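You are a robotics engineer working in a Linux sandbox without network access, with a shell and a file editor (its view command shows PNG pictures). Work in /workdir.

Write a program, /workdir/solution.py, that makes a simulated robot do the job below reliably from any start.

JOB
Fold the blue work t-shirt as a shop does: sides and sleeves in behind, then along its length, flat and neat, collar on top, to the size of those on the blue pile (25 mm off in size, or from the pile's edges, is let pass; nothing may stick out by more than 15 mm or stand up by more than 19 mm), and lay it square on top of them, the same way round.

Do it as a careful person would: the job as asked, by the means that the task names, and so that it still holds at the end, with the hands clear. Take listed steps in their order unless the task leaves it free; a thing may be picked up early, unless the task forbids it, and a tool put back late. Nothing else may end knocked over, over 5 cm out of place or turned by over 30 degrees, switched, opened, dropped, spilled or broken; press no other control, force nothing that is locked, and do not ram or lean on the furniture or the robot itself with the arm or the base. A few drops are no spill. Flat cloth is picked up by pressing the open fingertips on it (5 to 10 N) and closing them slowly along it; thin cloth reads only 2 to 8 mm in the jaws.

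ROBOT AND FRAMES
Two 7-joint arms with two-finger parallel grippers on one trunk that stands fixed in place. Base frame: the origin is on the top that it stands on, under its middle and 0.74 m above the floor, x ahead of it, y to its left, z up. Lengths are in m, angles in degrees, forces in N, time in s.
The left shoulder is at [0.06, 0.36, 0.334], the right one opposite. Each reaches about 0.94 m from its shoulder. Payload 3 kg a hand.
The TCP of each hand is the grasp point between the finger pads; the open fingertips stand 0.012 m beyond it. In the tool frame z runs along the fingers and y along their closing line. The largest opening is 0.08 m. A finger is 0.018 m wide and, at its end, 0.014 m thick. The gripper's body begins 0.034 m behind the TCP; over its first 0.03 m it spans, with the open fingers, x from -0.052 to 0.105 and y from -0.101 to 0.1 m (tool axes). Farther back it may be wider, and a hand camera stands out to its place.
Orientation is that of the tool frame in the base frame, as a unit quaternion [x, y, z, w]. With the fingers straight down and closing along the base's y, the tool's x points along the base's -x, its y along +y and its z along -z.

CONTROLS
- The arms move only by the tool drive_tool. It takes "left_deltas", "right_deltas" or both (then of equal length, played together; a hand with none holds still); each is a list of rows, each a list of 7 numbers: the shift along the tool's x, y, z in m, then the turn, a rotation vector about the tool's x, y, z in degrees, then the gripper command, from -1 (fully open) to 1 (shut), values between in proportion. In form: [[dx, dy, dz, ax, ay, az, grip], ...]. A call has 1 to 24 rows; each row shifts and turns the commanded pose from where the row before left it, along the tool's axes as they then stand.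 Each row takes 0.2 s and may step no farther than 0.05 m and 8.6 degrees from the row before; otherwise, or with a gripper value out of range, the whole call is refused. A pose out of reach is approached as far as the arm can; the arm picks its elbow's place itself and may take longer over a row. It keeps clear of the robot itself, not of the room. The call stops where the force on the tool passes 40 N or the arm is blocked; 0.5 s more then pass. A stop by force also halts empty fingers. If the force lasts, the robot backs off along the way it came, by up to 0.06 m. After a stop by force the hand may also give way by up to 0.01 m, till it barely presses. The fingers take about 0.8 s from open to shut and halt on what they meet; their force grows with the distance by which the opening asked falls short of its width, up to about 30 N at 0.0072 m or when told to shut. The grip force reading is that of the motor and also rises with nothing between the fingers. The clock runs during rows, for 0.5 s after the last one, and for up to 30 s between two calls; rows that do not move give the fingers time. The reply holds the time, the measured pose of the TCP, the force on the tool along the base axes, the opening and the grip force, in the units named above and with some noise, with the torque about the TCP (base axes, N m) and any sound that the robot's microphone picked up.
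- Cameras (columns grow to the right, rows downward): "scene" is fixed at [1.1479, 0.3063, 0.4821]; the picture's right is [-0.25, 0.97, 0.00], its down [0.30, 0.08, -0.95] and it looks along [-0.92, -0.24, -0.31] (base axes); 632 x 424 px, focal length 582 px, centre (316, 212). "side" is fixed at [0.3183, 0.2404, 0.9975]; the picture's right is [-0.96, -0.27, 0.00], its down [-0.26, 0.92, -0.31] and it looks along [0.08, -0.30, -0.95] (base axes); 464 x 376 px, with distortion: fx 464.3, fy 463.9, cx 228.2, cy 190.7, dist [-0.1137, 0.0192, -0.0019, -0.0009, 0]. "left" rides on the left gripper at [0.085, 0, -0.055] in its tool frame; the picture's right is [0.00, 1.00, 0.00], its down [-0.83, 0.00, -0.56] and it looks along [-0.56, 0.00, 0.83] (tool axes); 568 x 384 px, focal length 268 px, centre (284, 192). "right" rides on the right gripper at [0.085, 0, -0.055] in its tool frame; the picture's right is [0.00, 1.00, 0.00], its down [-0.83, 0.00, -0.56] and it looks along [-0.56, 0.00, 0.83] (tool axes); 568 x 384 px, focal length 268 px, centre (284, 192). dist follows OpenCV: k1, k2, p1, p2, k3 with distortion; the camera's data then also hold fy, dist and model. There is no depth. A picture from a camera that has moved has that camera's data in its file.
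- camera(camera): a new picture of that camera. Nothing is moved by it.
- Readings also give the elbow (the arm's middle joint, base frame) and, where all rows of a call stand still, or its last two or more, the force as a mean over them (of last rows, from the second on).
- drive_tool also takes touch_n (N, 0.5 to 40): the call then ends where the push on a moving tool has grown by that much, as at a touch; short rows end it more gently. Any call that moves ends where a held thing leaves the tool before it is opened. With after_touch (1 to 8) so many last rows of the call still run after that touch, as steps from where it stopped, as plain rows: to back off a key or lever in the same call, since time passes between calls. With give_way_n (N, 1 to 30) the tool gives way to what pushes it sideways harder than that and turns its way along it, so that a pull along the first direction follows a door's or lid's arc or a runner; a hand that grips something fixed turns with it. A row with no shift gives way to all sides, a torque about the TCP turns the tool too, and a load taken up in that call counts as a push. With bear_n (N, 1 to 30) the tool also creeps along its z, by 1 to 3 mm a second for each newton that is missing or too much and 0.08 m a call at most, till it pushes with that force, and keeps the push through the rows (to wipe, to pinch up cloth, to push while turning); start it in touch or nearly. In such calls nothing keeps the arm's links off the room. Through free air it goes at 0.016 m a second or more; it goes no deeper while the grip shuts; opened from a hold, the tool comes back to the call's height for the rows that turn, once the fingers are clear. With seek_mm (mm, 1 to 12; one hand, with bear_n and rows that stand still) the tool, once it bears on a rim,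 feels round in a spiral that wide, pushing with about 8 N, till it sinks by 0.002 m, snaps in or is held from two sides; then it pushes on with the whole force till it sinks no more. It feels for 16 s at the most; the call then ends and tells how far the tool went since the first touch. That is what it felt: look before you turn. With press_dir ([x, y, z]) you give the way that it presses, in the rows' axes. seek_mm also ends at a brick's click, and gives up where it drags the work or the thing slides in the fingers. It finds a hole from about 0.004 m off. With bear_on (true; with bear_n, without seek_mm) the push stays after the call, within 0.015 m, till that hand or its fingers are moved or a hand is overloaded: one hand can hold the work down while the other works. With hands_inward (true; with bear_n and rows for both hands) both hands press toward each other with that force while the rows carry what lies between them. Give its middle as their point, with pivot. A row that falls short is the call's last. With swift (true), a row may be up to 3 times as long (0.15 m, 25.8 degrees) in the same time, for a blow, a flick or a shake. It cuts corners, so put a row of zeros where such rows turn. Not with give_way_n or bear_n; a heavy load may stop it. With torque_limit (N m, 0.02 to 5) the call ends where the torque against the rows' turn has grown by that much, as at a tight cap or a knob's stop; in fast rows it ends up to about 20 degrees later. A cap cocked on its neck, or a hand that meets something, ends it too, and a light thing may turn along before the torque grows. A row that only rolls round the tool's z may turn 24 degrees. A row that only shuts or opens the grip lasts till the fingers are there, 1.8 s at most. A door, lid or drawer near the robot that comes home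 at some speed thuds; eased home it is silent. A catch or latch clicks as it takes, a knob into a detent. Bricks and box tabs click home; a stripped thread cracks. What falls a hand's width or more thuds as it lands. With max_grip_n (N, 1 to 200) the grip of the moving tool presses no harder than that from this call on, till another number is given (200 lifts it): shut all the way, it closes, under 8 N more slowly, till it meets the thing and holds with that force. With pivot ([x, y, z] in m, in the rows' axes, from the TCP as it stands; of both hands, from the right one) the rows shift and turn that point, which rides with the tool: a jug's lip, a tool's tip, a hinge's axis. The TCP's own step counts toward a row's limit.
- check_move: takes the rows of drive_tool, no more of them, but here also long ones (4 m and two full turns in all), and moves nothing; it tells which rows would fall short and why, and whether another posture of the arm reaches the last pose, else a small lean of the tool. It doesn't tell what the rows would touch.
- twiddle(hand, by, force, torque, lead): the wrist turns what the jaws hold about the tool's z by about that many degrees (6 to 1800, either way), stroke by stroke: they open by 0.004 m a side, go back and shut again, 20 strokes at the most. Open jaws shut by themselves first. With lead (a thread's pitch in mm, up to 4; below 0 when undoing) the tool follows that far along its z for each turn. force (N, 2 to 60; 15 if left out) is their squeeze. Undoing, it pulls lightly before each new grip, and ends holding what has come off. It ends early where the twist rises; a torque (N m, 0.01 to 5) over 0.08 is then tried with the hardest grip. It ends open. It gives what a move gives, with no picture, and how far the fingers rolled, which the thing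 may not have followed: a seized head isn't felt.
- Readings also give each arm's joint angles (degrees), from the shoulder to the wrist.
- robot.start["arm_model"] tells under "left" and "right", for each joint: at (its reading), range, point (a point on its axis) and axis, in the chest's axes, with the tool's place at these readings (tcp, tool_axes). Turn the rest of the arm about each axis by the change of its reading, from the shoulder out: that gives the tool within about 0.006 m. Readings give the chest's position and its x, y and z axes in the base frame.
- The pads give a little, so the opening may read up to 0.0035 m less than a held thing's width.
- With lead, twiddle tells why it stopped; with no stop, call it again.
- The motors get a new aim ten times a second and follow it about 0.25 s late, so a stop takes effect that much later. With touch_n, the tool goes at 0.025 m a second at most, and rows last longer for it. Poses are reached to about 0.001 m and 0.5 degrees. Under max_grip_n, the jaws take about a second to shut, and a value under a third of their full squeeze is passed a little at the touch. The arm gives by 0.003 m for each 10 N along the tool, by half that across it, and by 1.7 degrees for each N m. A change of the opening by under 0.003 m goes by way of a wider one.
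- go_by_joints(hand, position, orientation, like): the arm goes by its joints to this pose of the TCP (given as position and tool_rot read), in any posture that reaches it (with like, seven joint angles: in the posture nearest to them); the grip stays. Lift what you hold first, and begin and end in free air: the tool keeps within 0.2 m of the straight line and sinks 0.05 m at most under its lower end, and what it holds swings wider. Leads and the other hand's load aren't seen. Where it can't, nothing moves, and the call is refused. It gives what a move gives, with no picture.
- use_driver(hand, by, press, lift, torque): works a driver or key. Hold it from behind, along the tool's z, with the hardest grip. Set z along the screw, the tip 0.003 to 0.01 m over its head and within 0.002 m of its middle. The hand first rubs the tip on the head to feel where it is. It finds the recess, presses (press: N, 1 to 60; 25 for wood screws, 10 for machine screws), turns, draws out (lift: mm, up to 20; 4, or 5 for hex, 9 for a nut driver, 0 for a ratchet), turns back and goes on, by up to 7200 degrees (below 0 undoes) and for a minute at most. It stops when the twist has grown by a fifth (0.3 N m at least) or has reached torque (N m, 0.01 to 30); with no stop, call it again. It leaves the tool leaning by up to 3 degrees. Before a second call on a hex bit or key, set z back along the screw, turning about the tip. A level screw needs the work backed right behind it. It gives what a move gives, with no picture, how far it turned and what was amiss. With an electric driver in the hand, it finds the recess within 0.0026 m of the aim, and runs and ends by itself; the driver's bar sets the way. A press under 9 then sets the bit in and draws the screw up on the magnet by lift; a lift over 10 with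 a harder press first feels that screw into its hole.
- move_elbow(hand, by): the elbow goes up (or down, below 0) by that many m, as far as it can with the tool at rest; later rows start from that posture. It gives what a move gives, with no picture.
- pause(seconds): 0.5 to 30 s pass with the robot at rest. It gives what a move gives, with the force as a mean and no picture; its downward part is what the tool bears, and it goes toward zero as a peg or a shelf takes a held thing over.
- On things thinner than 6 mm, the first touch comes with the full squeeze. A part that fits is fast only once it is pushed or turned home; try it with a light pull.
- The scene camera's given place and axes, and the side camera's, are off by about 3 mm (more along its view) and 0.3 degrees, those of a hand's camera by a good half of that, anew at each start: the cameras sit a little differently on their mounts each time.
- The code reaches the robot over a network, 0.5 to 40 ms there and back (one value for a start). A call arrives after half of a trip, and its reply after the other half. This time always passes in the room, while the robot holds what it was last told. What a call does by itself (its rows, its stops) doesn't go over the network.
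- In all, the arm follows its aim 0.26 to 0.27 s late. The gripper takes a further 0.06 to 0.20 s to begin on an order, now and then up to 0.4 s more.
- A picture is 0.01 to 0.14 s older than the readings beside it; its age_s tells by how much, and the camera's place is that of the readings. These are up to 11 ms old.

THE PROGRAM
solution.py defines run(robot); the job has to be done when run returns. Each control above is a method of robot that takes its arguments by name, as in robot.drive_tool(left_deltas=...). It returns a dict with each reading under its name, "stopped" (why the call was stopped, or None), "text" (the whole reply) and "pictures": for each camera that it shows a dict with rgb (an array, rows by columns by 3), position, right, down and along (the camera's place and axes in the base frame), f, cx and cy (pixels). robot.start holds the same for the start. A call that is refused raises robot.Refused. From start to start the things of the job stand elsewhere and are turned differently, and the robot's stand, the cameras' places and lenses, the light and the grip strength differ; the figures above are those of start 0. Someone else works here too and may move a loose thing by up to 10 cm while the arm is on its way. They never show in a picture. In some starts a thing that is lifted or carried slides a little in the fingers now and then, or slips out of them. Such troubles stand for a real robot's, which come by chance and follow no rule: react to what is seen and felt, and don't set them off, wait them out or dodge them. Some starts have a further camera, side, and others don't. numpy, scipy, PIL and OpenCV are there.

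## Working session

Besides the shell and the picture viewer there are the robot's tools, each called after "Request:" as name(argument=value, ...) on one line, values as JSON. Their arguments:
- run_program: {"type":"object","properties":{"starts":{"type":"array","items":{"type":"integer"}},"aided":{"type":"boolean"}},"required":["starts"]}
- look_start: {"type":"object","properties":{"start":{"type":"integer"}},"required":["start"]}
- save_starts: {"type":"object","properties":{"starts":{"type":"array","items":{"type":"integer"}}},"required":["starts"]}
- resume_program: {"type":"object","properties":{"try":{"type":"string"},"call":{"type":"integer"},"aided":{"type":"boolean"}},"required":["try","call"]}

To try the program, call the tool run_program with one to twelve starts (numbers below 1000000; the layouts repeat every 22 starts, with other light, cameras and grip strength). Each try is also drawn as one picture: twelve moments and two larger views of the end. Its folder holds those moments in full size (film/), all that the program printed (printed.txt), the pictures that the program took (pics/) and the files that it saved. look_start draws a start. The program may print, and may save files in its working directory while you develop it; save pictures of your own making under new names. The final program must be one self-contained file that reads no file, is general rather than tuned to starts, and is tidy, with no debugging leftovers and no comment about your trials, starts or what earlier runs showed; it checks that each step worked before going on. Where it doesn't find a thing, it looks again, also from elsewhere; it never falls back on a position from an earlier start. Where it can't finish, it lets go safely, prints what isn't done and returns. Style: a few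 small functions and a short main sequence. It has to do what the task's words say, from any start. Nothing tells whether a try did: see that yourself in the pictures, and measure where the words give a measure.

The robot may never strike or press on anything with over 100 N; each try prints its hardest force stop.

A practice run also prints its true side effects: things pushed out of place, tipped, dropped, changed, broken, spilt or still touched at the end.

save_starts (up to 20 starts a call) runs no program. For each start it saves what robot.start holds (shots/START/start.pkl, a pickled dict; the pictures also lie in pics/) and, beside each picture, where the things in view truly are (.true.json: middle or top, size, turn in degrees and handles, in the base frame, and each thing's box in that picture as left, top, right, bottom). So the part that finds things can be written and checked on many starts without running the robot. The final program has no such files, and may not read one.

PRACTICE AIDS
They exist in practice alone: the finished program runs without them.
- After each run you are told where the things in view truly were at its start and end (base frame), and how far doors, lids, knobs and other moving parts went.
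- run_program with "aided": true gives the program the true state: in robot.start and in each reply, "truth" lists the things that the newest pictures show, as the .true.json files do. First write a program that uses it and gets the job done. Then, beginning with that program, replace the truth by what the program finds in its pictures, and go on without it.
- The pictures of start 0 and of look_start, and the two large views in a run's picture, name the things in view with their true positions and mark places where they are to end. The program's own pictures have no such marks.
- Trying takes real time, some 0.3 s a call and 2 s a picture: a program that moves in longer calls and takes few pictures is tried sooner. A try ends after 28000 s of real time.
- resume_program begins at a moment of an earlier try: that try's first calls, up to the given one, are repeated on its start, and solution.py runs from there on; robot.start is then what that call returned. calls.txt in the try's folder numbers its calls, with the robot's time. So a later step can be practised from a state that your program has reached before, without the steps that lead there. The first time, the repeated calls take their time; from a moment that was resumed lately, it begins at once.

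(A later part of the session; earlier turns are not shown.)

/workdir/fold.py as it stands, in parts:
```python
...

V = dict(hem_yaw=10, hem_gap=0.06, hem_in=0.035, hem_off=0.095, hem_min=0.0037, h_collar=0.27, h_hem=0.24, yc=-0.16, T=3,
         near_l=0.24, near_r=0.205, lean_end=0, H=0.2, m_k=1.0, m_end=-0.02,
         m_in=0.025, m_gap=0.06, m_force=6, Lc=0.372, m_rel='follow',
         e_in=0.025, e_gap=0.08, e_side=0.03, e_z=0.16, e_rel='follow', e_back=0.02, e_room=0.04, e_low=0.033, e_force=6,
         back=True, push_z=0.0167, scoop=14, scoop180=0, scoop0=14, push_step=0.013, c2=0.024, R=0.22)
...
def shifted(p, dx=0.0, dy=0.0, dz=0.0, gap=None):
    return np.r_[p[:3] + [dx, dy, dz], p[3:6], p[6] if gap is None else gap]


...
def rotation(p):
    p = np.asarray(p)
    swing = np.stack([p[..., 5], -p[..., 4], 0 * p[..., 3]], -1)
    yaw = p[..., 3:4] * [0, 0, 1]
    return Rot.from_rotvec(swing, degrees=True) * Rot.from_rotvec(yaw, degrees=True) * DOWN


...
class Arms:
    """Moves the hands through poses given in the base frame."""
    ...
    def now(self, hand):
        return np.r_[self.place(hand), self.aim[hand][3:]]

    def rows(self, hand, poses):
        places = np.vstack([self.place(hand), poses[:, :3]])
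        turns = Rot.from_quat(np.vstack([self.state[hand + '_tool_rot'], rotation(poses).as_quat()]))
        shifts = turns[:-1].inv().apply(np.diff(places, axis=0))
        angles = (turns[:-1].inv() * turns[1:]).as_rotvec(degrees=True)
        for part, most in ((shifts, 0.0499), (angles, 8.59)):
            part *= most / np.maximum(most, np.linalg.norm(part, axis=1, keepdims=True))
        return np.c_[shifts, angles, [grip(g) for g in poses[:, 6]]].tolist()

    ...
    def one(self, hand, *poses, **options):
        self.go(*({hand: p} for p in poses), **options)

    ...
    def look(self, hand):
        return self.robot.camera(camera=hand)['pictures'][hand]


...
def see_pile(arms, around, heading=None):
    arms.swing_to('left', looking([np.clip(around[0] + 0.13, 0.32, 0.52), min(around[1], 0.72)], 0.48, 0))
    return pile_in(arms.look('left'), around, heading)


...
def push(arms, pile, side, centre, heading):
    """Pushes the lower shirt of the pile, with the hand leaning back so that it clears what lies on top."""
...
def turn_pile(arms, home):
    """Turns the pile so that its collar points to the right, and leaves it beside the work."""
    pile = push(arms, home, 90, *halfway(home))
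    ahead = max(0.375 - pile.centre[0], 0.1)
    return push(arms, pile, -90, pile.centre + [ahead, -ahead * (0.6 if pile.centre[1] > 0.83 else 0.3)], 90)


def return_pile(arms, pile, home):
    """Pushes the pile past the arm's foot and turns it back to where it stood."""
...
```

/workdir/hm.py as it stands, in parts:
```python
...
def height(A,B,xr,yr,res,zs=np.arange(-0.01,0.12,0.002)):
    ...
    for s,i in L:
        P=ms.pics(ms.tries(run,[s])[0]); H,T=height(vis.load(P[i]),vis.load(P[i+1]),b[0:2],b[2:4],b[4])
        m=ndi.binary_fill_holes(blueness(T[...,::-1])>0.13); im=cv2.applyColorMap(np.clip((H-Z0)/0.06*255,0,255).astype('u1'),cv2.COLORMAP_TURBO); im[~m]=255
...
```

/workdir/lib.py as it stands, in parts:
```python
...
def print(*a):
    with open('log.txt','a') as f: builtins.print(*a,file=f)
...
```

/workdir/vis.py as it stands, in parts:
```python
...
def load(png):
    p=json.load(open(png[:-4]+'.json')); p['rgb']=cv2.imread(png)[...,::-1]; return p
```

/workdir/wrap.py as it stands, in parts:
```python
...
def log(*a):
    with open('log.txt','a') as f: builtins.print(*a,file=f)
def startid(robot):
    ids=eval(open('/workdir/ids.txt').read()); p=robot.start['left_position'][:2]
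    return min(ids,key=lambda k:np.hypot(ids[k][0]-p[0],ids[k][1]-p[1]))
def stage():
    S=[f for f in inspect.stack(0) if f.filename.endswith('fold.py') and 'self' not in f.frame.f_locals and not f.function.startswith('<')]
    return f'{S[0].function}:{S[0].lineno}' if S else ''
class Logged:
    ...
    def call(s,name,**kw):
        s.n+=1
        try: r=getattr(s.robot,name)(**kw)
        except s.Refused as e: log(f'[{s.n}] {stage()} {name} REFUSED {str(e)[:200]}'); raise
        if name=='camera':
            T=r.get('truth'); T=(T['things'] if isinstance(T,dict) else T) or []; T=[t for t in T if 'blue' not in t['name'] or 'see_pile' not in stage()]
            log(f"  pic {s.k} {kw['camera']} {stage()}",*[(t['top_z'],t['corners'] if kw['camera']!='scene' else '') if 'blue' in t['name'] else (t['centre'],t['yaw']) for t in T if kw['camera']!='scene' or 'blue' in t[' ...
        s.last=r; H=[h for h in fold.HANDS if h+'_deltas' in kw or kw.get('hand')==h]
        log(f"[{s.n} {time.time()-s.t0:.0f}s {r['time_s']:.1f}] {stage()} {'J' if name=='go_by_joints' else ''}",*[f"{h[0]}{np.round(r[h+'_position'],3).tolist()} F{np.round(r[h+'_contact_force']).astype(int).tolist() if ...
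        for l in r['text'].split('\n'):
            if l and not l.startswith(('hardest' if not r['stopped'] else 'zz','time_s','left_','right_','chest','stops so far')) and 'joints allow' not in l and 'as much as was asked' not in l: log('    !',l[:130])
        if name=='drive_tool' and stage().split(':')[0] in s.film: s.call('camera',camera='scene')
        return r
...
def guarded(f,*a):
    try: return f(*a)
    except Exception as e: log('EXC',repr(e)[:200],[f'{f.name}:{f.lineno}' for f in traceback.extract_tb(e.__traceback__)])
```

View /workdir/pics/a.png

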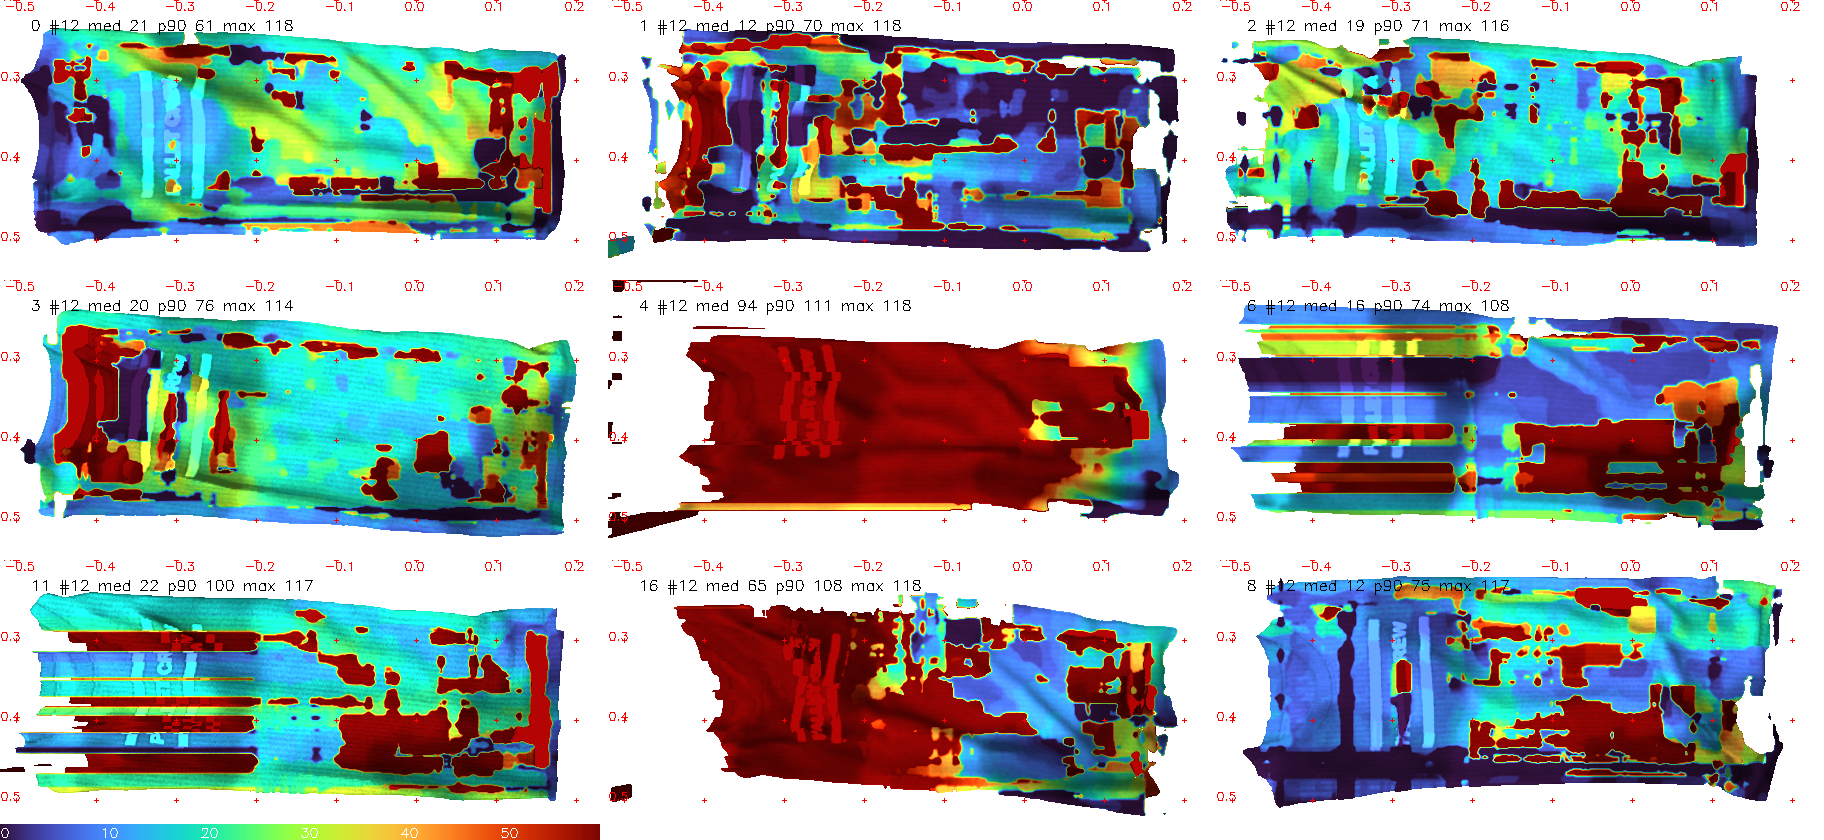

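View /workdir/pics/s.png

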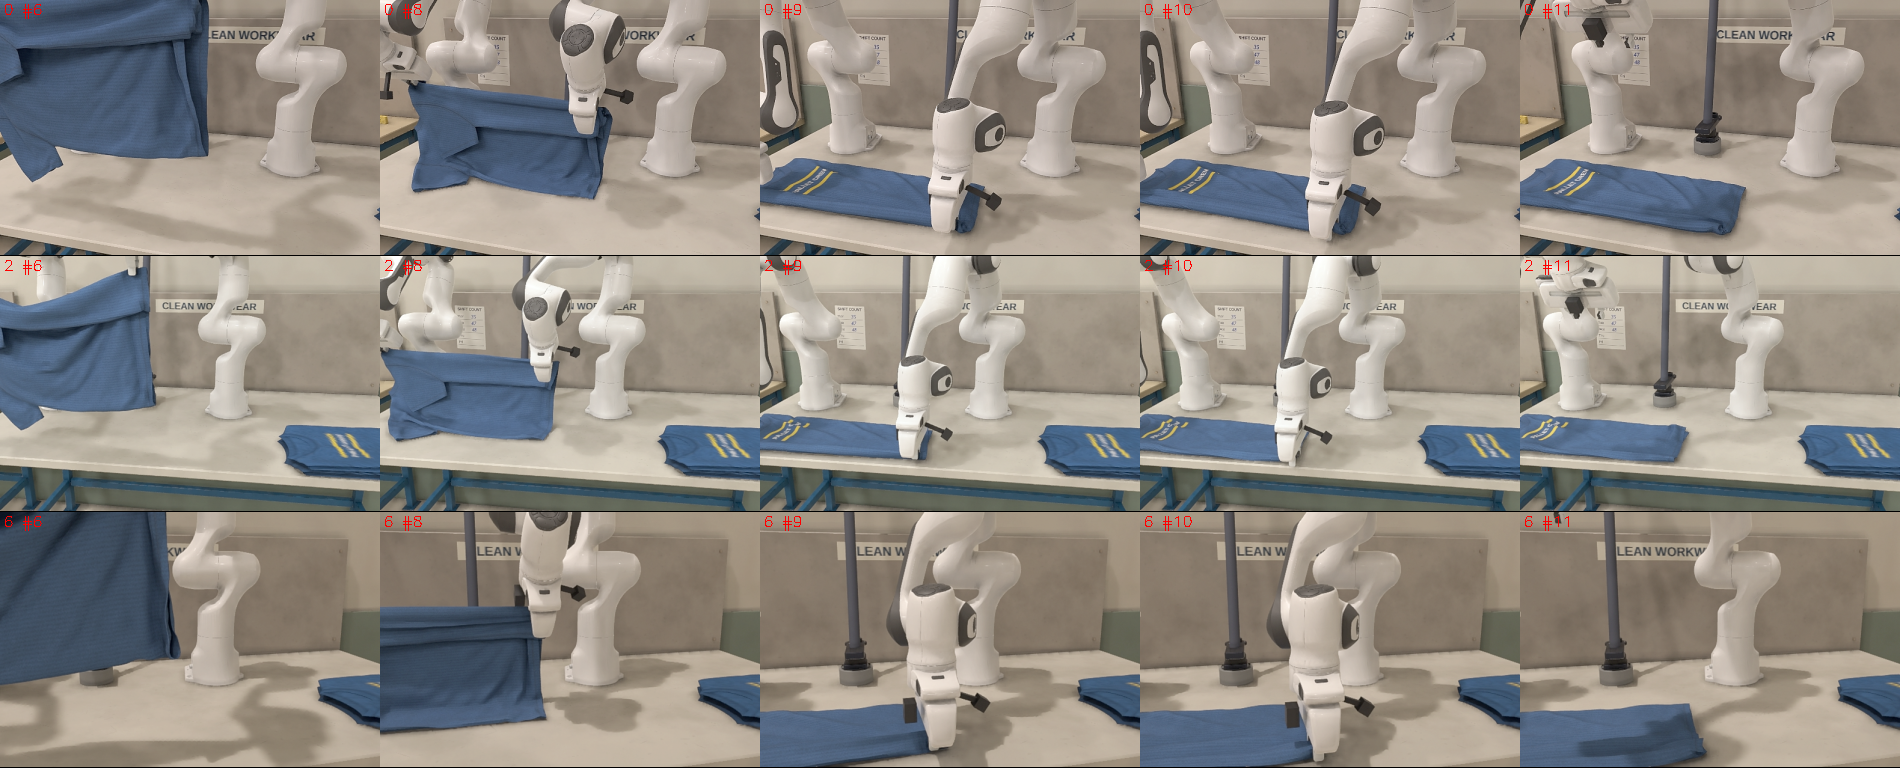

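```bash
cd /workdir; python - <<'EOF'
s=open('hm.py').read()
s=s.replace("H,T=height(vis.load(P[i]),vis.load(P[i+1]),","j=next(k for k in range(i+1,len(P)) if P[k].split('_')[-1]==P[i].split('_')[-1]); H,T=height(vis.load(P[i]),vis.load(P[j]),")
open('hm.py','w').write(s)
EOF
python hm.py 027 0:12,1:12,2:12,3:12,4:12,6:12,11:12,16:12,8:12 0.2 0.55 -0.52 0.24 0.00125 3
for r in 026 027; do for d in runs/${r}_start*; do echo -n "$(basename $d) "; grep -E "^\[.*(spread|fold_sides|fold_length|lay_on_pile)" $d/log.txt | python3 -c "
import sys,re
o=[]
for l in sys.stdin:
    w=re.findall(r'([lr])\[[^]]*\] F\S* w([\d.]+)',l); w=[a+b for a,b in w if float(b)<13]
    if w: o.append(l.split()[3][:6][-1]+':'+'/'.join(w))
print(' '.join(o).replace('l','').replace('r',''))"; done; done | cut -c1-260
```

```text
026_start0 d:3.3/5.7 d:3.2/5.2 d:3.2/5.2 d:3.2/4.9 d:4.9 s:4.5/5.0 s:4.6/3.9 s:4.6/3.9 s:4.6/3.9 s:11.9/12.2 :6.8/8.4 :6.4/8.4 :6.4/8.4 n:7.9/4.1 n:7.8/3.8
026_start1 d:3.3/2.4 d:3.1/2.4 d:3.1/2.4 d:3.1/2.4 d:2.4 s:6.4/2.4 s:6.5/2.4 s:6.5/2.4 s:6.5/2.4 :7.1/7.3 :6.5/6.2 :6.5/6.4
026_start10 d:2.9/2.3 d:3.1/2.3 d:3.1/2.3 d:3.1/2.2 d:2.2 s:4.4/2.2 s:4.4/2.2 s:4.4/2.3 s:4.4/2.3 s:12.5/12.3 :5.1/6.4 :5.1/6.3 :5.1/6.3
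026_start11 d:3.4/2.4 d:3.4/2.2 d:3.4/2.2 d:3.3/2.2 d:2.2 s:4.5/2.2 s:4.6/2.2 s:4.6/2.2 s:4.6/2.2 s:12.4/12.4 :8.3/7.6 :8.2/6.9 :7.8/7.2
026_start16 d:4.6/4.3 d:4.4/4.2 d:4.4/4.2 d:4.4/4.1 d:4.1 s:5.7/4.1 s:5.7/4.2 s:5.7/4.2 s:5.7/4.2 s:11.9/12.3 :6.1/7.5 :6.1/7.1 :5.5/7.1
026_start2 d:5.9/4.0 d:3.1/3.9 d:3.1/3.9 d:3.1/3.9 d:4.0 s:4.5/3.7 s:4.6/4.3 s:4.6/4.3 s:4.6/4.3 s:11.8/12.4 :6.6/6.2 :6.4/6.1 :6.4/6.1 n:8.5/7.4 n:8.3/6.8
026_start3 d:3.2/2.4 d:3.1/2.2 d:3.1/2.2 d:3.1/2.3 d:2.3 s:6.5/2.5 s:6.6/2.7 s:6.5/2.7 s:6.5/2.1 s:10.3/12.6 :7.5/7.1 :6.7/6.6 :6.7/6.7 n:6.3/3.1 n:6.2/3.1
026_start4 d:2.7/3.2 d:2.4/2.6 d:2.4/2.6 d:2.3/2.6 d:2.6 s:4.4/2.7 s:4.9/3.1 s:5.0/3.2 s:4.8/3.1 :5.2/5.0 :5.1/5.0 :5.1/4.9
026_start6 d:4.8/2.1 d:3.8/2.2 d:3.8/2.2 d:3.8/2.2 d:2.2 s:6.4/2.2 s:6.8/2.1 s:6.8/2.5 s:6.0/2.5 s:12.1/12.3 :7.5/7.7 :7.3/7.2 :7.1/7.3
026_start7 d:4.0/5.0 d:3.5/4.9 d:3.5/4.9 d:3.6/4.8 d:4.8 s:7.7/4.5 s:8.0/5.1 s:7.8/4.6 s:7.7/4.6 s:11.9/12.1 :8.8/6.9 :7.8/4.5 :7.8/4.5
026_start8 d:5.7/4.3 d:5.0/4.1 d:5.0/4.1 d:4.9/4.0 d:4.0 s:4.7/4.0 s:4.7/4.4 s:4.7/4.4 s:4.7/4.8 s:11.8/12.1 :7.3/7.3 :7.1/7.3 :7.1/7.3 n:9.6/9.6 n:9.8/9.1
026_start9 d:4.2/5.8 d:4.1/5.3 d:4.1/5.3 d:4.1/5.1 d:5.1 s:3.9/5.2 s:3.9/6.5 s:3.9/6.5 s:3.9/6.5 :7.0/7.1 :6.7/7.0 :6.6/7.0
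027_start0 d:3.6/5.4 d:3.7/5.2 d:3.7/5.2 d:3.7/5.1 d:5.1 s:6.7/5.2 s:6.7/4.2 s:6.3/4.2 s:6.2/4.2 :8.1/6.5 :6.6/6.4 :6.7/6.0 n:8.1/9.3 n:7.8/9.7
027_start1 d:3.4/2.7 d:3.5/2.4 d:3.5/2.4 d:3.1/2.4 d:2.4 s:6.1/2.4 s:6.1/2.4 s:6.0/2.4 s:5.2/2.4 :7.3/6.2 :6.4/6.2 :6.4/6.2 n:8.5/7.0 n:8.2/6.7
027_start10 d:2.7/3.1 d:3.0/2.6 d:3.0/2.6 d:2.9/2.5 d:2.5 s:4.2/2.6 s:4.2/2.9 s:4.2/2.9 s:4.2/2.9 :7.2/6.9 :7.1/6.8 :7.1/6.8 n:7.8/7.4 n:7.8/7.1
027_start11 d:3.4/2.2 d:3.3/2.3 d:3.3/2.3 d:3.0/2.3 d:2.3 s:4.5/2.3 s:4.5/2.3 s:4.0/2.3 s:4.5/2.3 :6.4/6.7 :6.1/6.6 :6.2/6.7 n:7.3/6.0 n:7.2/5.7
027_start16 d:4.5/4.8 d:4.3/4.1 d:4.3/4.1 d:4.3/4.0 d:4.0 s:6.2/4.0 s:6.2/2.1 s:6.0/2.1 s:5.2/2.1 :7.4/7.0 :6.9/6.6 :6.8/7.0
027_start2 d:3.3/2.4 d:3.0/2.4 d:3.0/2.4 d:3.0/2.4 d:2.4 s:3.9/2.4 s:4.0/2.4 s:3.8/2.4 s:3.8/2.4 :4.1/6.9 :4.1/6.7 :4.0/6.8 n:10.8/9.1 n:10.7/9.0
027_start3 d:3.8/2.4 d:3.8/2.5 d:3.8/2.5 d:3.6/2.5 d:2.5 s:6.7/2.5 s:6.7/2.5 s:6.6/2.5 s:6.7/2.5 :6.8/6.3 :7.0/6.2 :7.0/6.2 n:9.2/8.9 n:9.1/8.8
027_start4 d:2.9/2.9 d:2.4/2.8 d:2.4/2.8 d:2.4/2.8 d:2.8 s:4.9/2.8 s:4.9/2.9 s:4.7/2.9 s:4.7/2.9 :7.5/6.6 :7.3/6.1 :7.3/6.2 n:9.2/8.5 n:8.7/8.2
027_start6 d:2.8/2.6 d:2.5/2.5 d:2.5/2.5 d:2.5/2.5 d:2.5 s:5.3/2.5 s:5.3/2.4 s:5.1/2.4 s:4.9/2.4 :7.4/6.3 :7.2/6.3 :6.9/6.3 n:9.6/10.6 n:9.3/9.9
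027_start7 d:4.3/4.2 d:3.7/4.3 d:3.7/4.3 d:3.7/4.3 d:4.3 s:5.0/4.3 s:5.0/4.3 s:4.9/4.2 s:4.9/4.7 :6.9/8.2 :5.9/7.7 :5.9/7.7 n:9.9 n:9.8/12.5
027_start8 d:3.8/4.3 d:3.3/4.2 d:3.3/4.2 d:3.3/4.1 d:4.1 s:4.7/4.1 s:4.8/4.3 s:4.8/4.3 s:4.8/4.3 :5.9/7.2 :5.8/7.1 :5.7/7.1 n:10.4/8.6 n:10.2/8.1
027_start9 d:3.9/3.0 d:3.5/2.6 d:3.5/2.6 d:3.5/2.7 d:2.7 s:4.4/2.7 s:4.5/2.7 s:4.4/2.7 s:4.4/2.4 :8.1/6.9 :7.6/6.7 :7.5/6.7 n:9.4/9.7 n:8.7/9.1
```

View /workdir/pics/s.png

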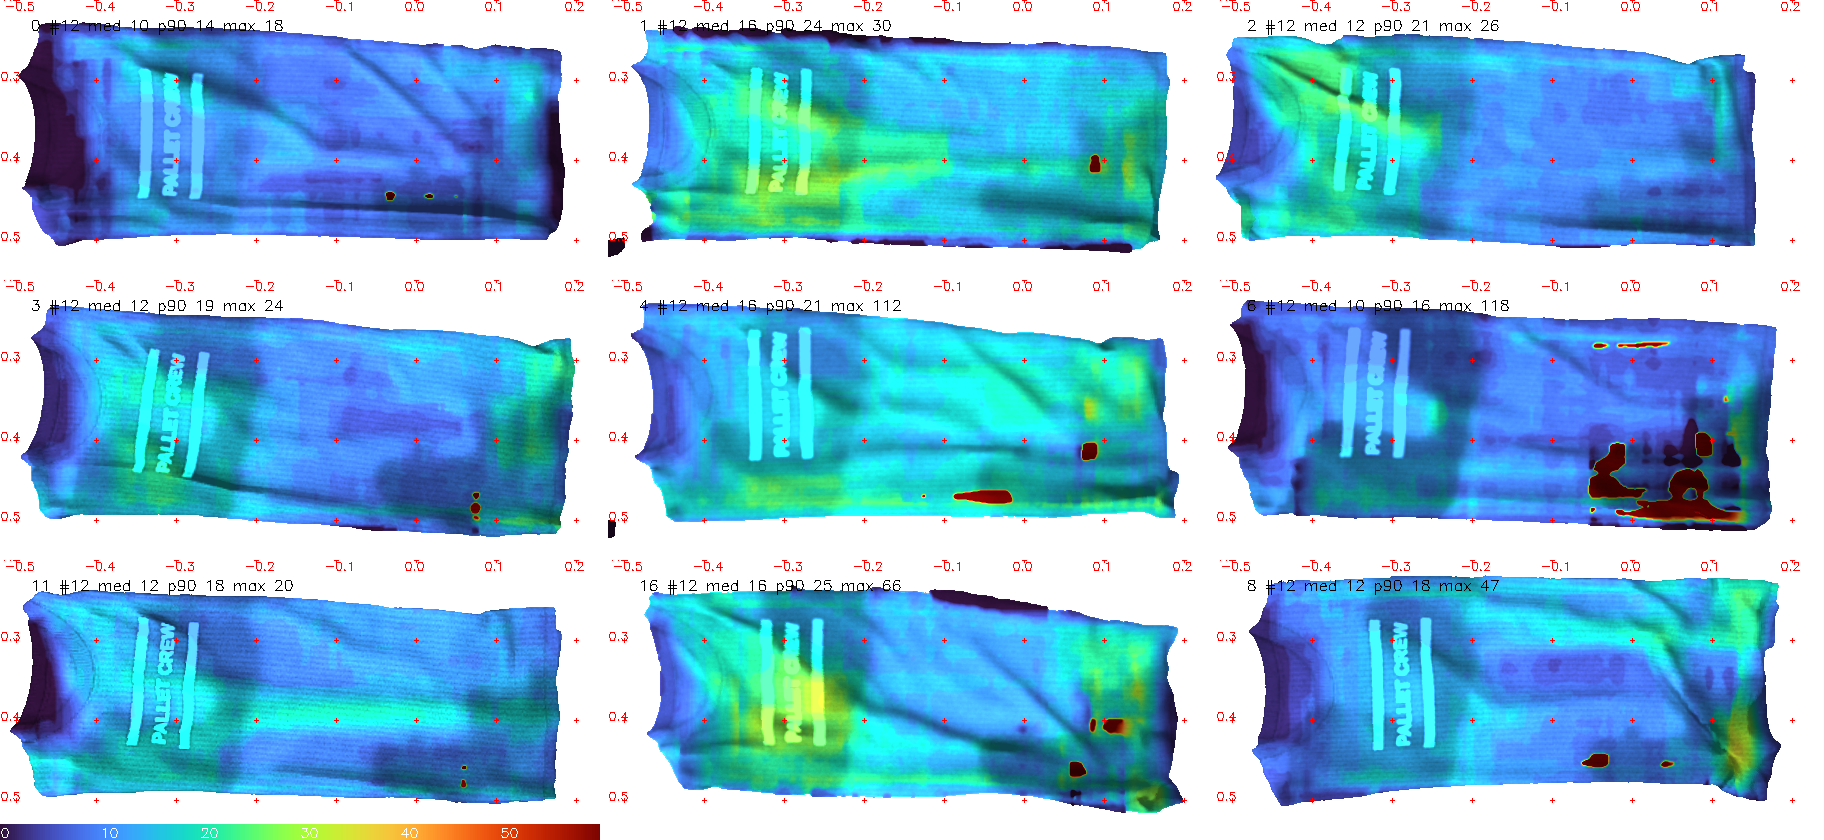

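```bash
cd /workdir; for s in 3 4 9; do echo == $s; grep -B5 -A3 "stopped in" runs/027_start$s/log.txt | grep -v "pic " | cut -c1-170; done; echo; tail -n 12 runs/027_start16/log.txt | cut -c1-200; grep -h "push:330" runs/027_start*/log.txt | grep -o "F\[[^]]*\]" | sort | uniq -c | sort -rn | head -30
```

```text
== 3
    GOAL -90 [0.375 0.725] 90
[10 37s 21.1] push:328 J l[-0.067,0.865,0.15] F w79.8 q[-103,16,-3,125,12,51,30]
[11 39s 22.9] push:329  l[-0.068,0.864,0.018] F w79.8 q[-104,33,-1,122,16,36,25]
[12 49s 26.8] push:330  l[0.091,0.727,0.015] F w79.8 q[-99,20,15,153,41,13,37]
[13 51s 28.2] push:330  l[0.122,0.709,0.018] F w79.8 q[-98,19,20,156,50,10,39]
    ! stopped in row 5 (left hand): the force on the tool passed its limit at 40 N (the readings are from after the stop); the commanded
[14 57s 31.3] push:330  l[0.186,0.666,0.016] F w79.8 q[-108,26,45,156,82,-5,30]
[15 59s 32.9] push:331  l[0.187,0.668,0.15] F w79.8 q[-97,-18,32,168,48,30,72]
[16 62s 36.6] see_pile:283 J l[0.504,0.72,0.479] F w79.8 q[-32,25,0,61,-20,122,-38]
== 4
[110 1481s 196.5] push:328 J l[0.387,-0.031,0.15] F w79.9 q[50,15,2,127,-11,50,-27]
[111 1483s 198.4] push:329  l[0.385,-0.029,0.017] F w79.9 q[51,32,0,125,-14,36,-24]
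[112 1635s 202.8] push:330  l[0.382,0.21,0.016] F w79.9 q[40,19,-15,155,-31,14,-32]
[113 1773s 207.2] push:330  l[0.38,0.46,0.018] F w79.9 q[24,24,-42,160,-54,-2,-51]
[114 1836s 209.9] push:330  l[0.383,0.579,0.019] F w79.9 q[-2,26,-36,152,-58,-4,-66]
    ! stopped in row 11 (left hand): the force on the tool passed its limit at 40 N (the readings are from after the stop); the commande
[115 1870s 212.4] push:330  l[0.381,0.612,0.016] F w79.9 q[-11,27,-31,150,-57,-3,-71]
[116 1872s 214.0] push:331  l[0.38,0.614,0.151] F w79.9 q[-24,-5,-16,158,-34,21,-99]
[117 1876s 217.7] see_pile:283 J l[0.52,0.72,0.481] F w79.9 q[-28,30,-4,54,-19,125,-39]
== 9
    GOAL -90 [0.375 0.729] 90
[10 41s 21.4] push:328 J l[-0.059,0.863,0.15] F w79.9 q[-102,16,-3,126,13,50,31]
[11 44s 23.1] push:329  l[-0.059,0.864,0.017] F w79.9 q[-103,33,-1,123,17,36,26]
[12 50s 26.8] push:330  l[0.093,0.733,0.015] F w79.9 q[-98,21,14,152,40,13,38]
[13 55s 29.1] push:330  l[0.176,0.691,0.018] F w79.9 q[-97,21,30,156,63,4,42]
    ! stopped in row 9 (left hand): the force on the tool passed its limit at 40 N (the readings are from after the stop); the commanded
[14 59s 31.5] push:330  l[0.188,0.672,0.015] F w79.9 q[-104,25,41,155,81,-4,32]
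[15 60s 33.0] push:331  l[0.19,0.672,0.152] F w79.9 q[-95,-17,30,167,46,30,74]
[16 65s 36.7] see_pile:283 J l[0.506,0.72,0.48] F w79.9 q[-32,26,1,61,-20,122,-37]
--
[79 1241s 141.3] push:328 J l[0.364,0.977,0.15] F w79.7 q[-62,36,-2,94,1,50,28]
[80 1242s 143.2] push:329  l[0.367,0.978,0.016] F w79.7 q[-62,51,-2,90,3,39,28]
[81 1248s 147.2] push:330  l[0.366,0.761,0.019] F w79.7 q[-51,29,-2,134,2,16,38]
[82 1254s 150.9] push:330  l[0.373,0.554,0.016] F[1,2,1] w79.8 q[-30,20,0,158,7,2,53]
[83 1257s 152.7] push:330  l[0.371,0.489,0.018] F w79.8 q[-19,18,0,163,10,-1,60]
    ! stopped in row 7 (left hand): the force on the tool passed its limit at 40 N (the readings are from after the stop); the commanded
[84 1260s 155.5] push:330  l[0.37,0.442,0.018] F w79.8 q[-12,17,2,166,14,-3,65]
[85 1262s 157.0] push:331  l[0.374,0.444,0.149] F w79.8 q[-5,-17,-12,170,-8,27,80]
[86 1264s 160.0] see_pile:283 J l[0.492,0.209,0.48] F w79.8 q[15,4,-1,90,9,119,17]
--
    box [0.368 0.724] 87.93 0.378 0.309
    GOAL 90 [0.139 0.8  ] 55
[119 1921s 215.8] push:328 J l[0.558,0.66,0.15] F w79.8 q[-30,25,1,110,-9,57,-25]
[120 1923s 217.6] push:329  l[0.557,0.66,0.019] F w79.8 q[-29,40,0,108,-10,44,-24]
[121 1987s 221.0] push:330  l[0.394,0.644,0.014] F w79.8 q[-33,26,-6,140,-22,24,-34]
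    ! stopped in row 15 (left hand): the force on the tool passed its limit at 40 N (the readings are from after the stop); the commande
[122 2066s 225.2] push:330  l[0.262,0.646,0.016] F w79.8 q[-30,20,-26,157,-49,6,-41]
[123 2067s 226.7] push:331  l[0.261,0.645,0.148] F w79.8 q[-33,-12,-21,163,-34,33,-59]
[124 2070s 229.2] see_pile:283 J l[0.32,0.719,0.48] F w79.8 q[-38,-6,-4,104,-23,107,-44]

[76 1229s 145.4] see_pile:283 J l[0.498,0.72,0.48] F w80.0 q[-30,24,-2,63,-19,121,-38]
  pic 25 left see_pile:284
    box [0.368 0.783] 93.029 0.356 0.28
    GOAL 180 [0.371 0.206] 90
[78 1232s 148.5] push:328 J l[0.362,1.022,0.15] F w80.0 q[-64,43,-1,81,1,56,27]
[79 1234s 151.0] push:329  l[0.364,1.021,0.017] F w80.0 q[-64,57,-2,78,2,45,26]
[80 1240s 155.2] push:330  l[0.37,0.796,0.017] F w80.0 q[-53,32,-1,128,2,20,36]
[81 1248s 159.3] push:330  l[0.375,0.562,0.018] F w80.0 q[-31,20,-1,157,6,3,53]
[82 1253s 163.3] push:330  l[0.378,0.438,0.016] F w80.0 q[-12,18,2,165,14,-2,66]
[83 1254s 165.0] push:331  l[0.376,0.44,0.15] F w80.0 q[-8,-16,-8,169,-5,28,79]
[84] see_pile:283 go_by_joints REFUSED it found no way there; nothing moved
EXC Refused('it found no way there; nothing moved') ['guarded:49', 'job:21', 'run:551', 'lay_on_pile:516', 'push:332', 'see_pile:283', 'swing_to:183', '<lambda>:30', 'call:19', 'call:67', '_answer:53'
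      1 F[2,0,-1]
      1 F[2,-2,0]
      1 F[1,2,2]
      1 F[1,2,1]
      1 F[0,3,2]
      1 F[0,-2,0]
      1 F[-2,1,2]
      1 F[-1,2,2]
      1 F[-1,2,0]
```

```bash
cd /workdir; grep -n "stopped\|force" runs/027_start9/calls.txt | cut -c1-400 | head; head -c 1500 runs/027_start9/calls.txt; cat exp18.py | head -40
```

```text
1 2.3 s go_by_joints
2 2.3 s camera
3 5.2 s go_by_joints
4 7.1 s drive_tool
5 11.0 s drive_tool
6 14.8 s drive_tool
7 16.3 s drive_tool
8 18.6 s go_by_joints
9 18.7 s camera
10 21.4 s go_by_joints
11 23.1 s drive_tool
12 26.8 s drive_tool
13 29.1 s drive_tool
14 31.5 s drive_tool
15 33.0 s drive_tool
16 36.7 s go_by_joints
17 36.7 s camera
18 39.9 s go_by_joints
19 41.7 s go_by_joints
20 41.7 s camera
21 44.9 s drive_tool
22 46.2 s drive_tool
23 47.8 s drive_tool
24 50.2 s drive_tool
25 52.9 s drive_tool
26 52.9 s camera
27 56.5 s go_by_joints
28 59.4 s drive_tool
29 60.5 s drive_tool
30 66.7 s drive_tool
31 71.6 s drive_tool
32 72.6 s drive_tool
33 75.6 s drive_tool
34 76.8 s drive_tool
35 79.9 s drive_tool
36 79.9 s camera
37 82.5 s drive_tool
38 83.6 s drive_tool
39 87.1 s drive_tool
40 90.5 s drive_tool
41 90.5 s camera
42 92.3 s drive_tool
43 92.3 s camera
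44 95.3 s drive_tool
45 95.3 s camera
46 98.2 s drive_tool
47 98.2 s camera
48 99.8 s drive_tool
49 99.8 s camera
50 102.7 s drive_tool
51 102.7 s camera
52 102.8 s camera
53 104.1 s drive_tool
54 104.1 s camera
55 104.1 s camera
56 108.4 s go_by_joints
57 111.6 s drive_tool
58 111.6 s camera
59 112.7 s drive_tool
60 112.7 s camera
61 118.9 s drive_tool
62 118.9 s camera
63 121.4 s drive_tool
64 121.4 s camera
65 124.4 s drive_tool
66 124.4 s camera
67 125.7 s drive_tool
68 125.8 s camera
69 127.3 s drive_tool
70 127.3 s camera
71 130.5 s drive_tool
72 130.5 s camera
73 134.7 s go_by_joints
74 134.7 s camera
75 136.0 simport sys; sys.path.insert(0,'/workdir')
from wrap import *
from fold import *
VAR={0:dict(scoop180=0,scoop0=14),1:dict(scoop180=0,scoop0=10),2:dict(scoop180=3,scoop0=14),3:dict(scoop180=3,scoop0=18),4:dict(scoop180=-4,scoop0=14),7:dict(scoop180=-4,scoop0=10),
11:dict(scoop180=0,scoop0=14,push_step=0.018),12:dict(scoop180=6,scoop0=14),13:dict(scoop180=6,scoop0=10),15:dict(scoop180=-8,scoop0=14),19:dict(scoop180=0,scoop0=18),21:dict(scoop180=-8,scoop0=6)}
def job(robot):
    V.update(VAR.get(startid(robot),{})); log(VAR.get(startid(robot)),time.time())
    arms=Arms(robot); home=pile=see_pile(arms,[0.28,0.65])
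    pile=turn_pile(arms,pile)
    for _ in range(2):
        pile=push(arms,pile,180,[0.365,0.6],90)
        pile=push(arms,pile,0,[0.39,0.78],90)
    pile=return_pile(arms,pile,home)
def run(robot): guarded(job,Logged(robot))
```

```bash
cd /workdir; ls runs | sed 's/_start.*//' | uniq -c | tr '\n' ' '; echo; for r in 019 020 021 022 024 025; do for d in runs/${r}_start*; do [ -f $d/log.txt ] && echo "$(basename $d) $(head -1 $d/log.txt | cut -c1-110) stops $(grep -c 'stopped in' $d/log.txt) pushes $(grep -c GOAL $d/log.txt)"; done; done 2>/dev/null | head -80
```

```text
      1 004       1 005       3 006       1 007       8 008      12 009       2 010      12 011       8 012       9 013       5 014       6 015      12 016      10 017      12 018      12 019      12 020      12 021      12 022      12 023       6 024       6 025      12 026      12 027 
019_start0 0.019 stops 2 pushes 0
019_start1 0.022 stops 2 pushes 0
019_start11 0.036 stops 0 pushes 0
019_start12 0.019 stops 2 pushes 0
019_start13 0.022 stops 2 pushes 0
019_start15 0.036 stops 0 pushes 0
019_start19 0.036 stops 0 pushes 0
019_start2 0.025 stops 2 pushes 0
019_start21 0.022 stops 2 pushes 0
019_start3 0.036 stops 0 pushes 0
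019_start4 0.019 stops 2 pushes 0
019_start7 0.036 stops 0 pushes 0
020_start0 {'push_z': 0.0135} stops 5 pushes 0
020_start1 {'push_z': 0.015} stops 2 pushes 0
020_start11 {'push_z': 0.015, 'push_step': 0.012} stops 2 pushes 0
020_start12 {'push_z': 0.019, 'push_step': 0.012} stops 0 pushes 0
020_start13 {'push_z': 0.015, 'scoop': -5} stops 6 pushes 0
020_start15 {'push_z': 0.015, 'scoop': 5} stops 3 pushes 0
020_start19 {'push_z': 0.02, 'scoop': -5} stops 2 pushes 0
020_start2 {'push_z': 0.0165} stops 3 pushes 0
020_start21 {'push_z': 0.02, 'rise': 0.007} stops 10 pushes 0
020_start3 {'push_z': 0.0135, 'rise': 0.004} stops 2 pushes 0
020_start4 {'push_z': 0.015, 'rise': 0.004} stops 2 pushes 0
020_start7 {'push_z': 0.014, 'rise': 0.009} stops 2 pushes 0
021_start0 {'scoop': 10} stops 1 pushes 8
021_start1 {'scoop': 15} stops 2 pushes 8
021_start11 {'scoop': 20, 'push_step': 0.012} stops 0 pushes 8
021_start12 {'scoop': 20, 'push_step': 0.03} stops 2 pushes 8
021_start13 {'scoop': 25, 'push_z': 0.021} stops 31 pushes 10
021_start15 {'scoop': 20, 'push_z': 0.0165} stops 0 pushes 1
021_start19 {'scoop': 30, 'rise': 0.004} stops 16 pushes 8
021_start2 {'scoop': 20} stops 0 pushes 1
021_start21 {'scoop': 25, 'push_step': 0.012} stops 5 pushes 8
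021_start3 {'scoop': 25} stops 5 pushes 2
021_start4 {'scoop': 30} stops 9 pushes 9
021_start7 {'scoop': 20, 'rise': 0.004} stops 9 pushes 8
022_start0 {'scoop': 6, 'push_z': 0.014} stops 4 pushes 12
022_start1 {'scoop': 10, 'push_z': 0.0145} stops 6 pushes 12
022_start11 {'scoop': 6, 'push_z': 0.014, 'push_step': 0.012} stops 1 pushes 12
022_start12 {'scoop': 10, 'push_z': 0.0145, 'push_step': 0.012} stops 2 pushes 12
022_start13 {'scoop': 14, 'push_z': 0.015, 'push_step': 0.012} stops 0 pushes 12
022_start15 {'scoop': 10, 'push_z': 0.016, 'push_step': 0.012} stops 0 pushes 12
022_start19 {'scoop': 10, 'push_z': 0.0135} stops 7 pushes 2
022_start2 {'scoop': 14, 'push_z': 0.015} stops 6 pushes 5
022_start21 {'scoop': 18, 'push_z': 0.0155, 'push_step': 0.012} stops 3 pushes 12
022_start3 {'scoop': 18, 'push_z': 0.0155} stops 7 pushes 12
022_start4 {'scoop': 6, 'push_z': 0.016} stops 0 pushes 12
022_start7 {'scoop': 10, 'push_z': 0.016} stops 1 pushes 12
024_start0 {'scoop180': 0, 'scoop0': 14} 1797940777.7613297 stops 0 pushes 8
024_start1 {'scoop180': 0, 'scoop0': 10} 1797940777.9012306 stops 0 pushes 10
024_start2 {'scoop180': 3, 'scoop0': 14} 1797940777.7624333 stops 0 pushes 4
024_start3 {'scoop180': 3, 'scoop0': 18} 1797940777.8851836 stops 0 pushes 10
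024_start4 {'scoop180': -4, 'scoop0': 14} 1797940777.7643983 stops 0 pushes 8
024_start7 {'scoop180': -4, 'scoop0': 10} 1797940777.9084463 stops 0 pushes 9
025_start11 {'scoop180': 0, 'scoop0': 14, 'push_step': 0.018} 1797941528.4394317 stops 5 pushes 8
025_start12 {'scoop180': 6, 'scoop0': 14} 1797941528.4843626 stops 0 pushes 8
025_start13 {'scoop180': 6, 'scoop0': 10} 1797941528.5939038 stops 0 pushes 8
025_start15 {'scoop180': -8, 'scoop0': 14} 1797941528.4500365 stops 0 pushes 8
025_start19 {'scoop180': 0, 'scoop0': 18} 1797941528.4324572 stops 0 pushes 8
025_start21 {'scoop180': -8, 'scoop0': 6} 1797941528.5785213 stops 0 pushes 9
```

```bash
cd /workdir; grep -h -o "stopped in row.*" runs/0*/printed.txt runs/0*/log.txt 2>/dev/null | awk '{print length, $0}' | sort -rn | head -3 | cut -c1-600; python - <<'EOF'
import glob,re,numpy as np
P=[];first=[]
for f in glob.glob('runs/02[4-7]_start*/log.txt'):
    L=open(f).read().split('\n'); seq=[]
    for i,l in enumerate(L):
        m=re.match(r'\[.*\] push:\d+ (J?) l\[([^]]*)\]',l)
        if not m: continue
        z=float(m[2].split(',')[2])
        if z>0.03 or 'stopped' in L[i+1]:
            if len(seq)>1: P+=list(zip(seq,seq[1:])); first.append(seq[0])
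            seq=[]
        else: seq.append(z)
P=np.array(P)*1e3-16.7; print(len(P),P.mean(0),P.std(0),np.corrcoef(P.T)[0,1], np.std(first)*1e3)
for s in (0,1,2,3,4,6,7,8,9,10,11,16):
    o=[]
    for r in ('026','027'):
        for l in open(f'runs/{r}_start{s}/log.txt'):
            if re.search(r'spread:\d+  l.*F\[',l): o+= [x.split(',')[2] for x in re.findall(r'[lr]\[([^]]*)\] F\[',l)]
    print(s,o)
EOF
```

```text
270 stopped in row 12 (left hand): the force on the tool passed its limit at 40 N (the readings are from after the stop); the commanded pose is now the measured one') ['guarded:46', 'job:10', 'return_pile:341', 'move_pile:320', 'push:309', 'one:158', 'go:155', 'follow:150']
266 stopped in row 7 (left hand): the force on the tool passed its limit at 40 N (the readings are from after the stop); the commanded pose is now the measured one') ['guarded:46', 'job:8', 'turn_pile:331', 'move_pile:320', 'push:309', 'one:158', 'go:155', 'follow:150']
250 stopped in row 6 (left hand): the force on the tool passed its limit at 40 N (the readings are from after the stop); the commanded pose is now the measured one') ['guarded:49', 'job:10', 'turn_pile:332', 'push:311', 'one:158', 'go:155', 'follow:150']
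381 [0.02440945 0.16351706] [0.96400166 1.06100394] -0.37807113874017856 0.8249351181552801
0 ['0.015', '0.014', '0.015', '0.015']
1 ['0.015', '0.014', '0.014', '0.015']
2 ['0.015', '0.015', '0.015', '0.015']
3 ['0.015', '0.015', '0.015', '0.015']
4 ['0.014', '0.015', '0.015', '0.015']
6 ['0.015', '0.015', '0.014', '0.015']
7 ['0.015', '0.015', '0.69', '0.015', '0.015']
8 ['0.015', '0.015', '0.014', '0.015']
9 ['0.015', '0.015', '0.015', '0.015']
10 ['0.015', '0.015', '0.015', '0.015']
11 ['0.015', '0.014', '0.014', '0.015']
16 ['0.015', '0.015', '0.014', '0.015']
```

```bash
cd /workdir; Z0=0.039 python hm.py 027 0:36,1:36,2:36,3:36,4:36,6:36,9:36,10:36 0.2 0.56 0.0 0.44 0.001 4; python - <<'EOF'
s=open('fold.py').read()
def rep(a,b):
    global s
    assert s.count(a)==1,a
    s=s.replace(a,b)
rep("""        places = np.vstack([self.place(hand), poses[:, :3]])
        turns = Rot.from_quat(np.vstack([self.state[hand + '_tool_rot'], rotation(poses).as_quat()]))
""","""        place, turn = self.place(hand), Rot.from_quat(self.state[hand + '_tool_rot'])
        aim = self.aim[hand]
        if V['aim'] and np.linalg.norm(place - aim[:3]) < 0.003 and (turn.inv() * rotation(aim)).magnitude() < 0.02:
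            place, turn = aim[:3], rotation(aim)
        places = np.vstack([place, poses[:, :3]])
        turns = Rot.from_quat(np.vstack([turn.as_quat(), rotation(poses).as_quat()]))
""")
rep("V = dict(","V = dict(aim=True, ")
open('fold.py','w').write(s)
w=open('wrap.py').read()
w=w.replace("np.round(r[h+'_position'],3)","np.round(r[h+'_position'],4)")
w=w.replace("T=[t for t in T if 'blue' not in t['name'] or 'see_pile' not in stage()]","T=[t for t in T if 'blue' not in t['name'] or 'see_pile' not in stage()]")
open('wrap.py','w').write(w)
EOF
cat > exp21.py <<'EOF'
import sys; sys.path.insert(0,'/workdir')
from wrap import *
from fold import *
VAR={3:dict(aim=False,push_z=0.0155),4:dict(aim=True,push_z=0.0155),9:dict(aim=True,push_z=0.0155),2:dict(aim=False,push_z=0.0155),
0:dict(push_z=0.018),1:dict(push_z=0.018),11:dict(push_z=0.018,scoop=10,scoop0=10),6:dict(push_z=0.018,scoop=10,scoop0=10),
7:dict(push_z=0.0195),8:dict(push_z=0.0195),10:dict(push_z=0.0195,scoop=10,scoop0=10),16:dict(push_z=0.021)}
def job(robot):
    V.update(VAR.get(startid(robot),{})); log(VAR.get(startid(robot)),time.time())
    arms=Arms(robot); home=pile=see_pile(arms,[0.28,0.65])
    for _ in range(3):
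        pile=turn_pile(arms,pile)
        pile=push(arms,pile,180,[0.375,0.61],90)
        pile=return_pile(arms,pile._replace(),home)
        arms.one('left',shifted(arms.now('left'),dz=-0.03)); arms.look('left')
def run(robot): guarded(job,Logged(robot))
EOF
cp exp21.py solution.py
```

```text
(no output)
```

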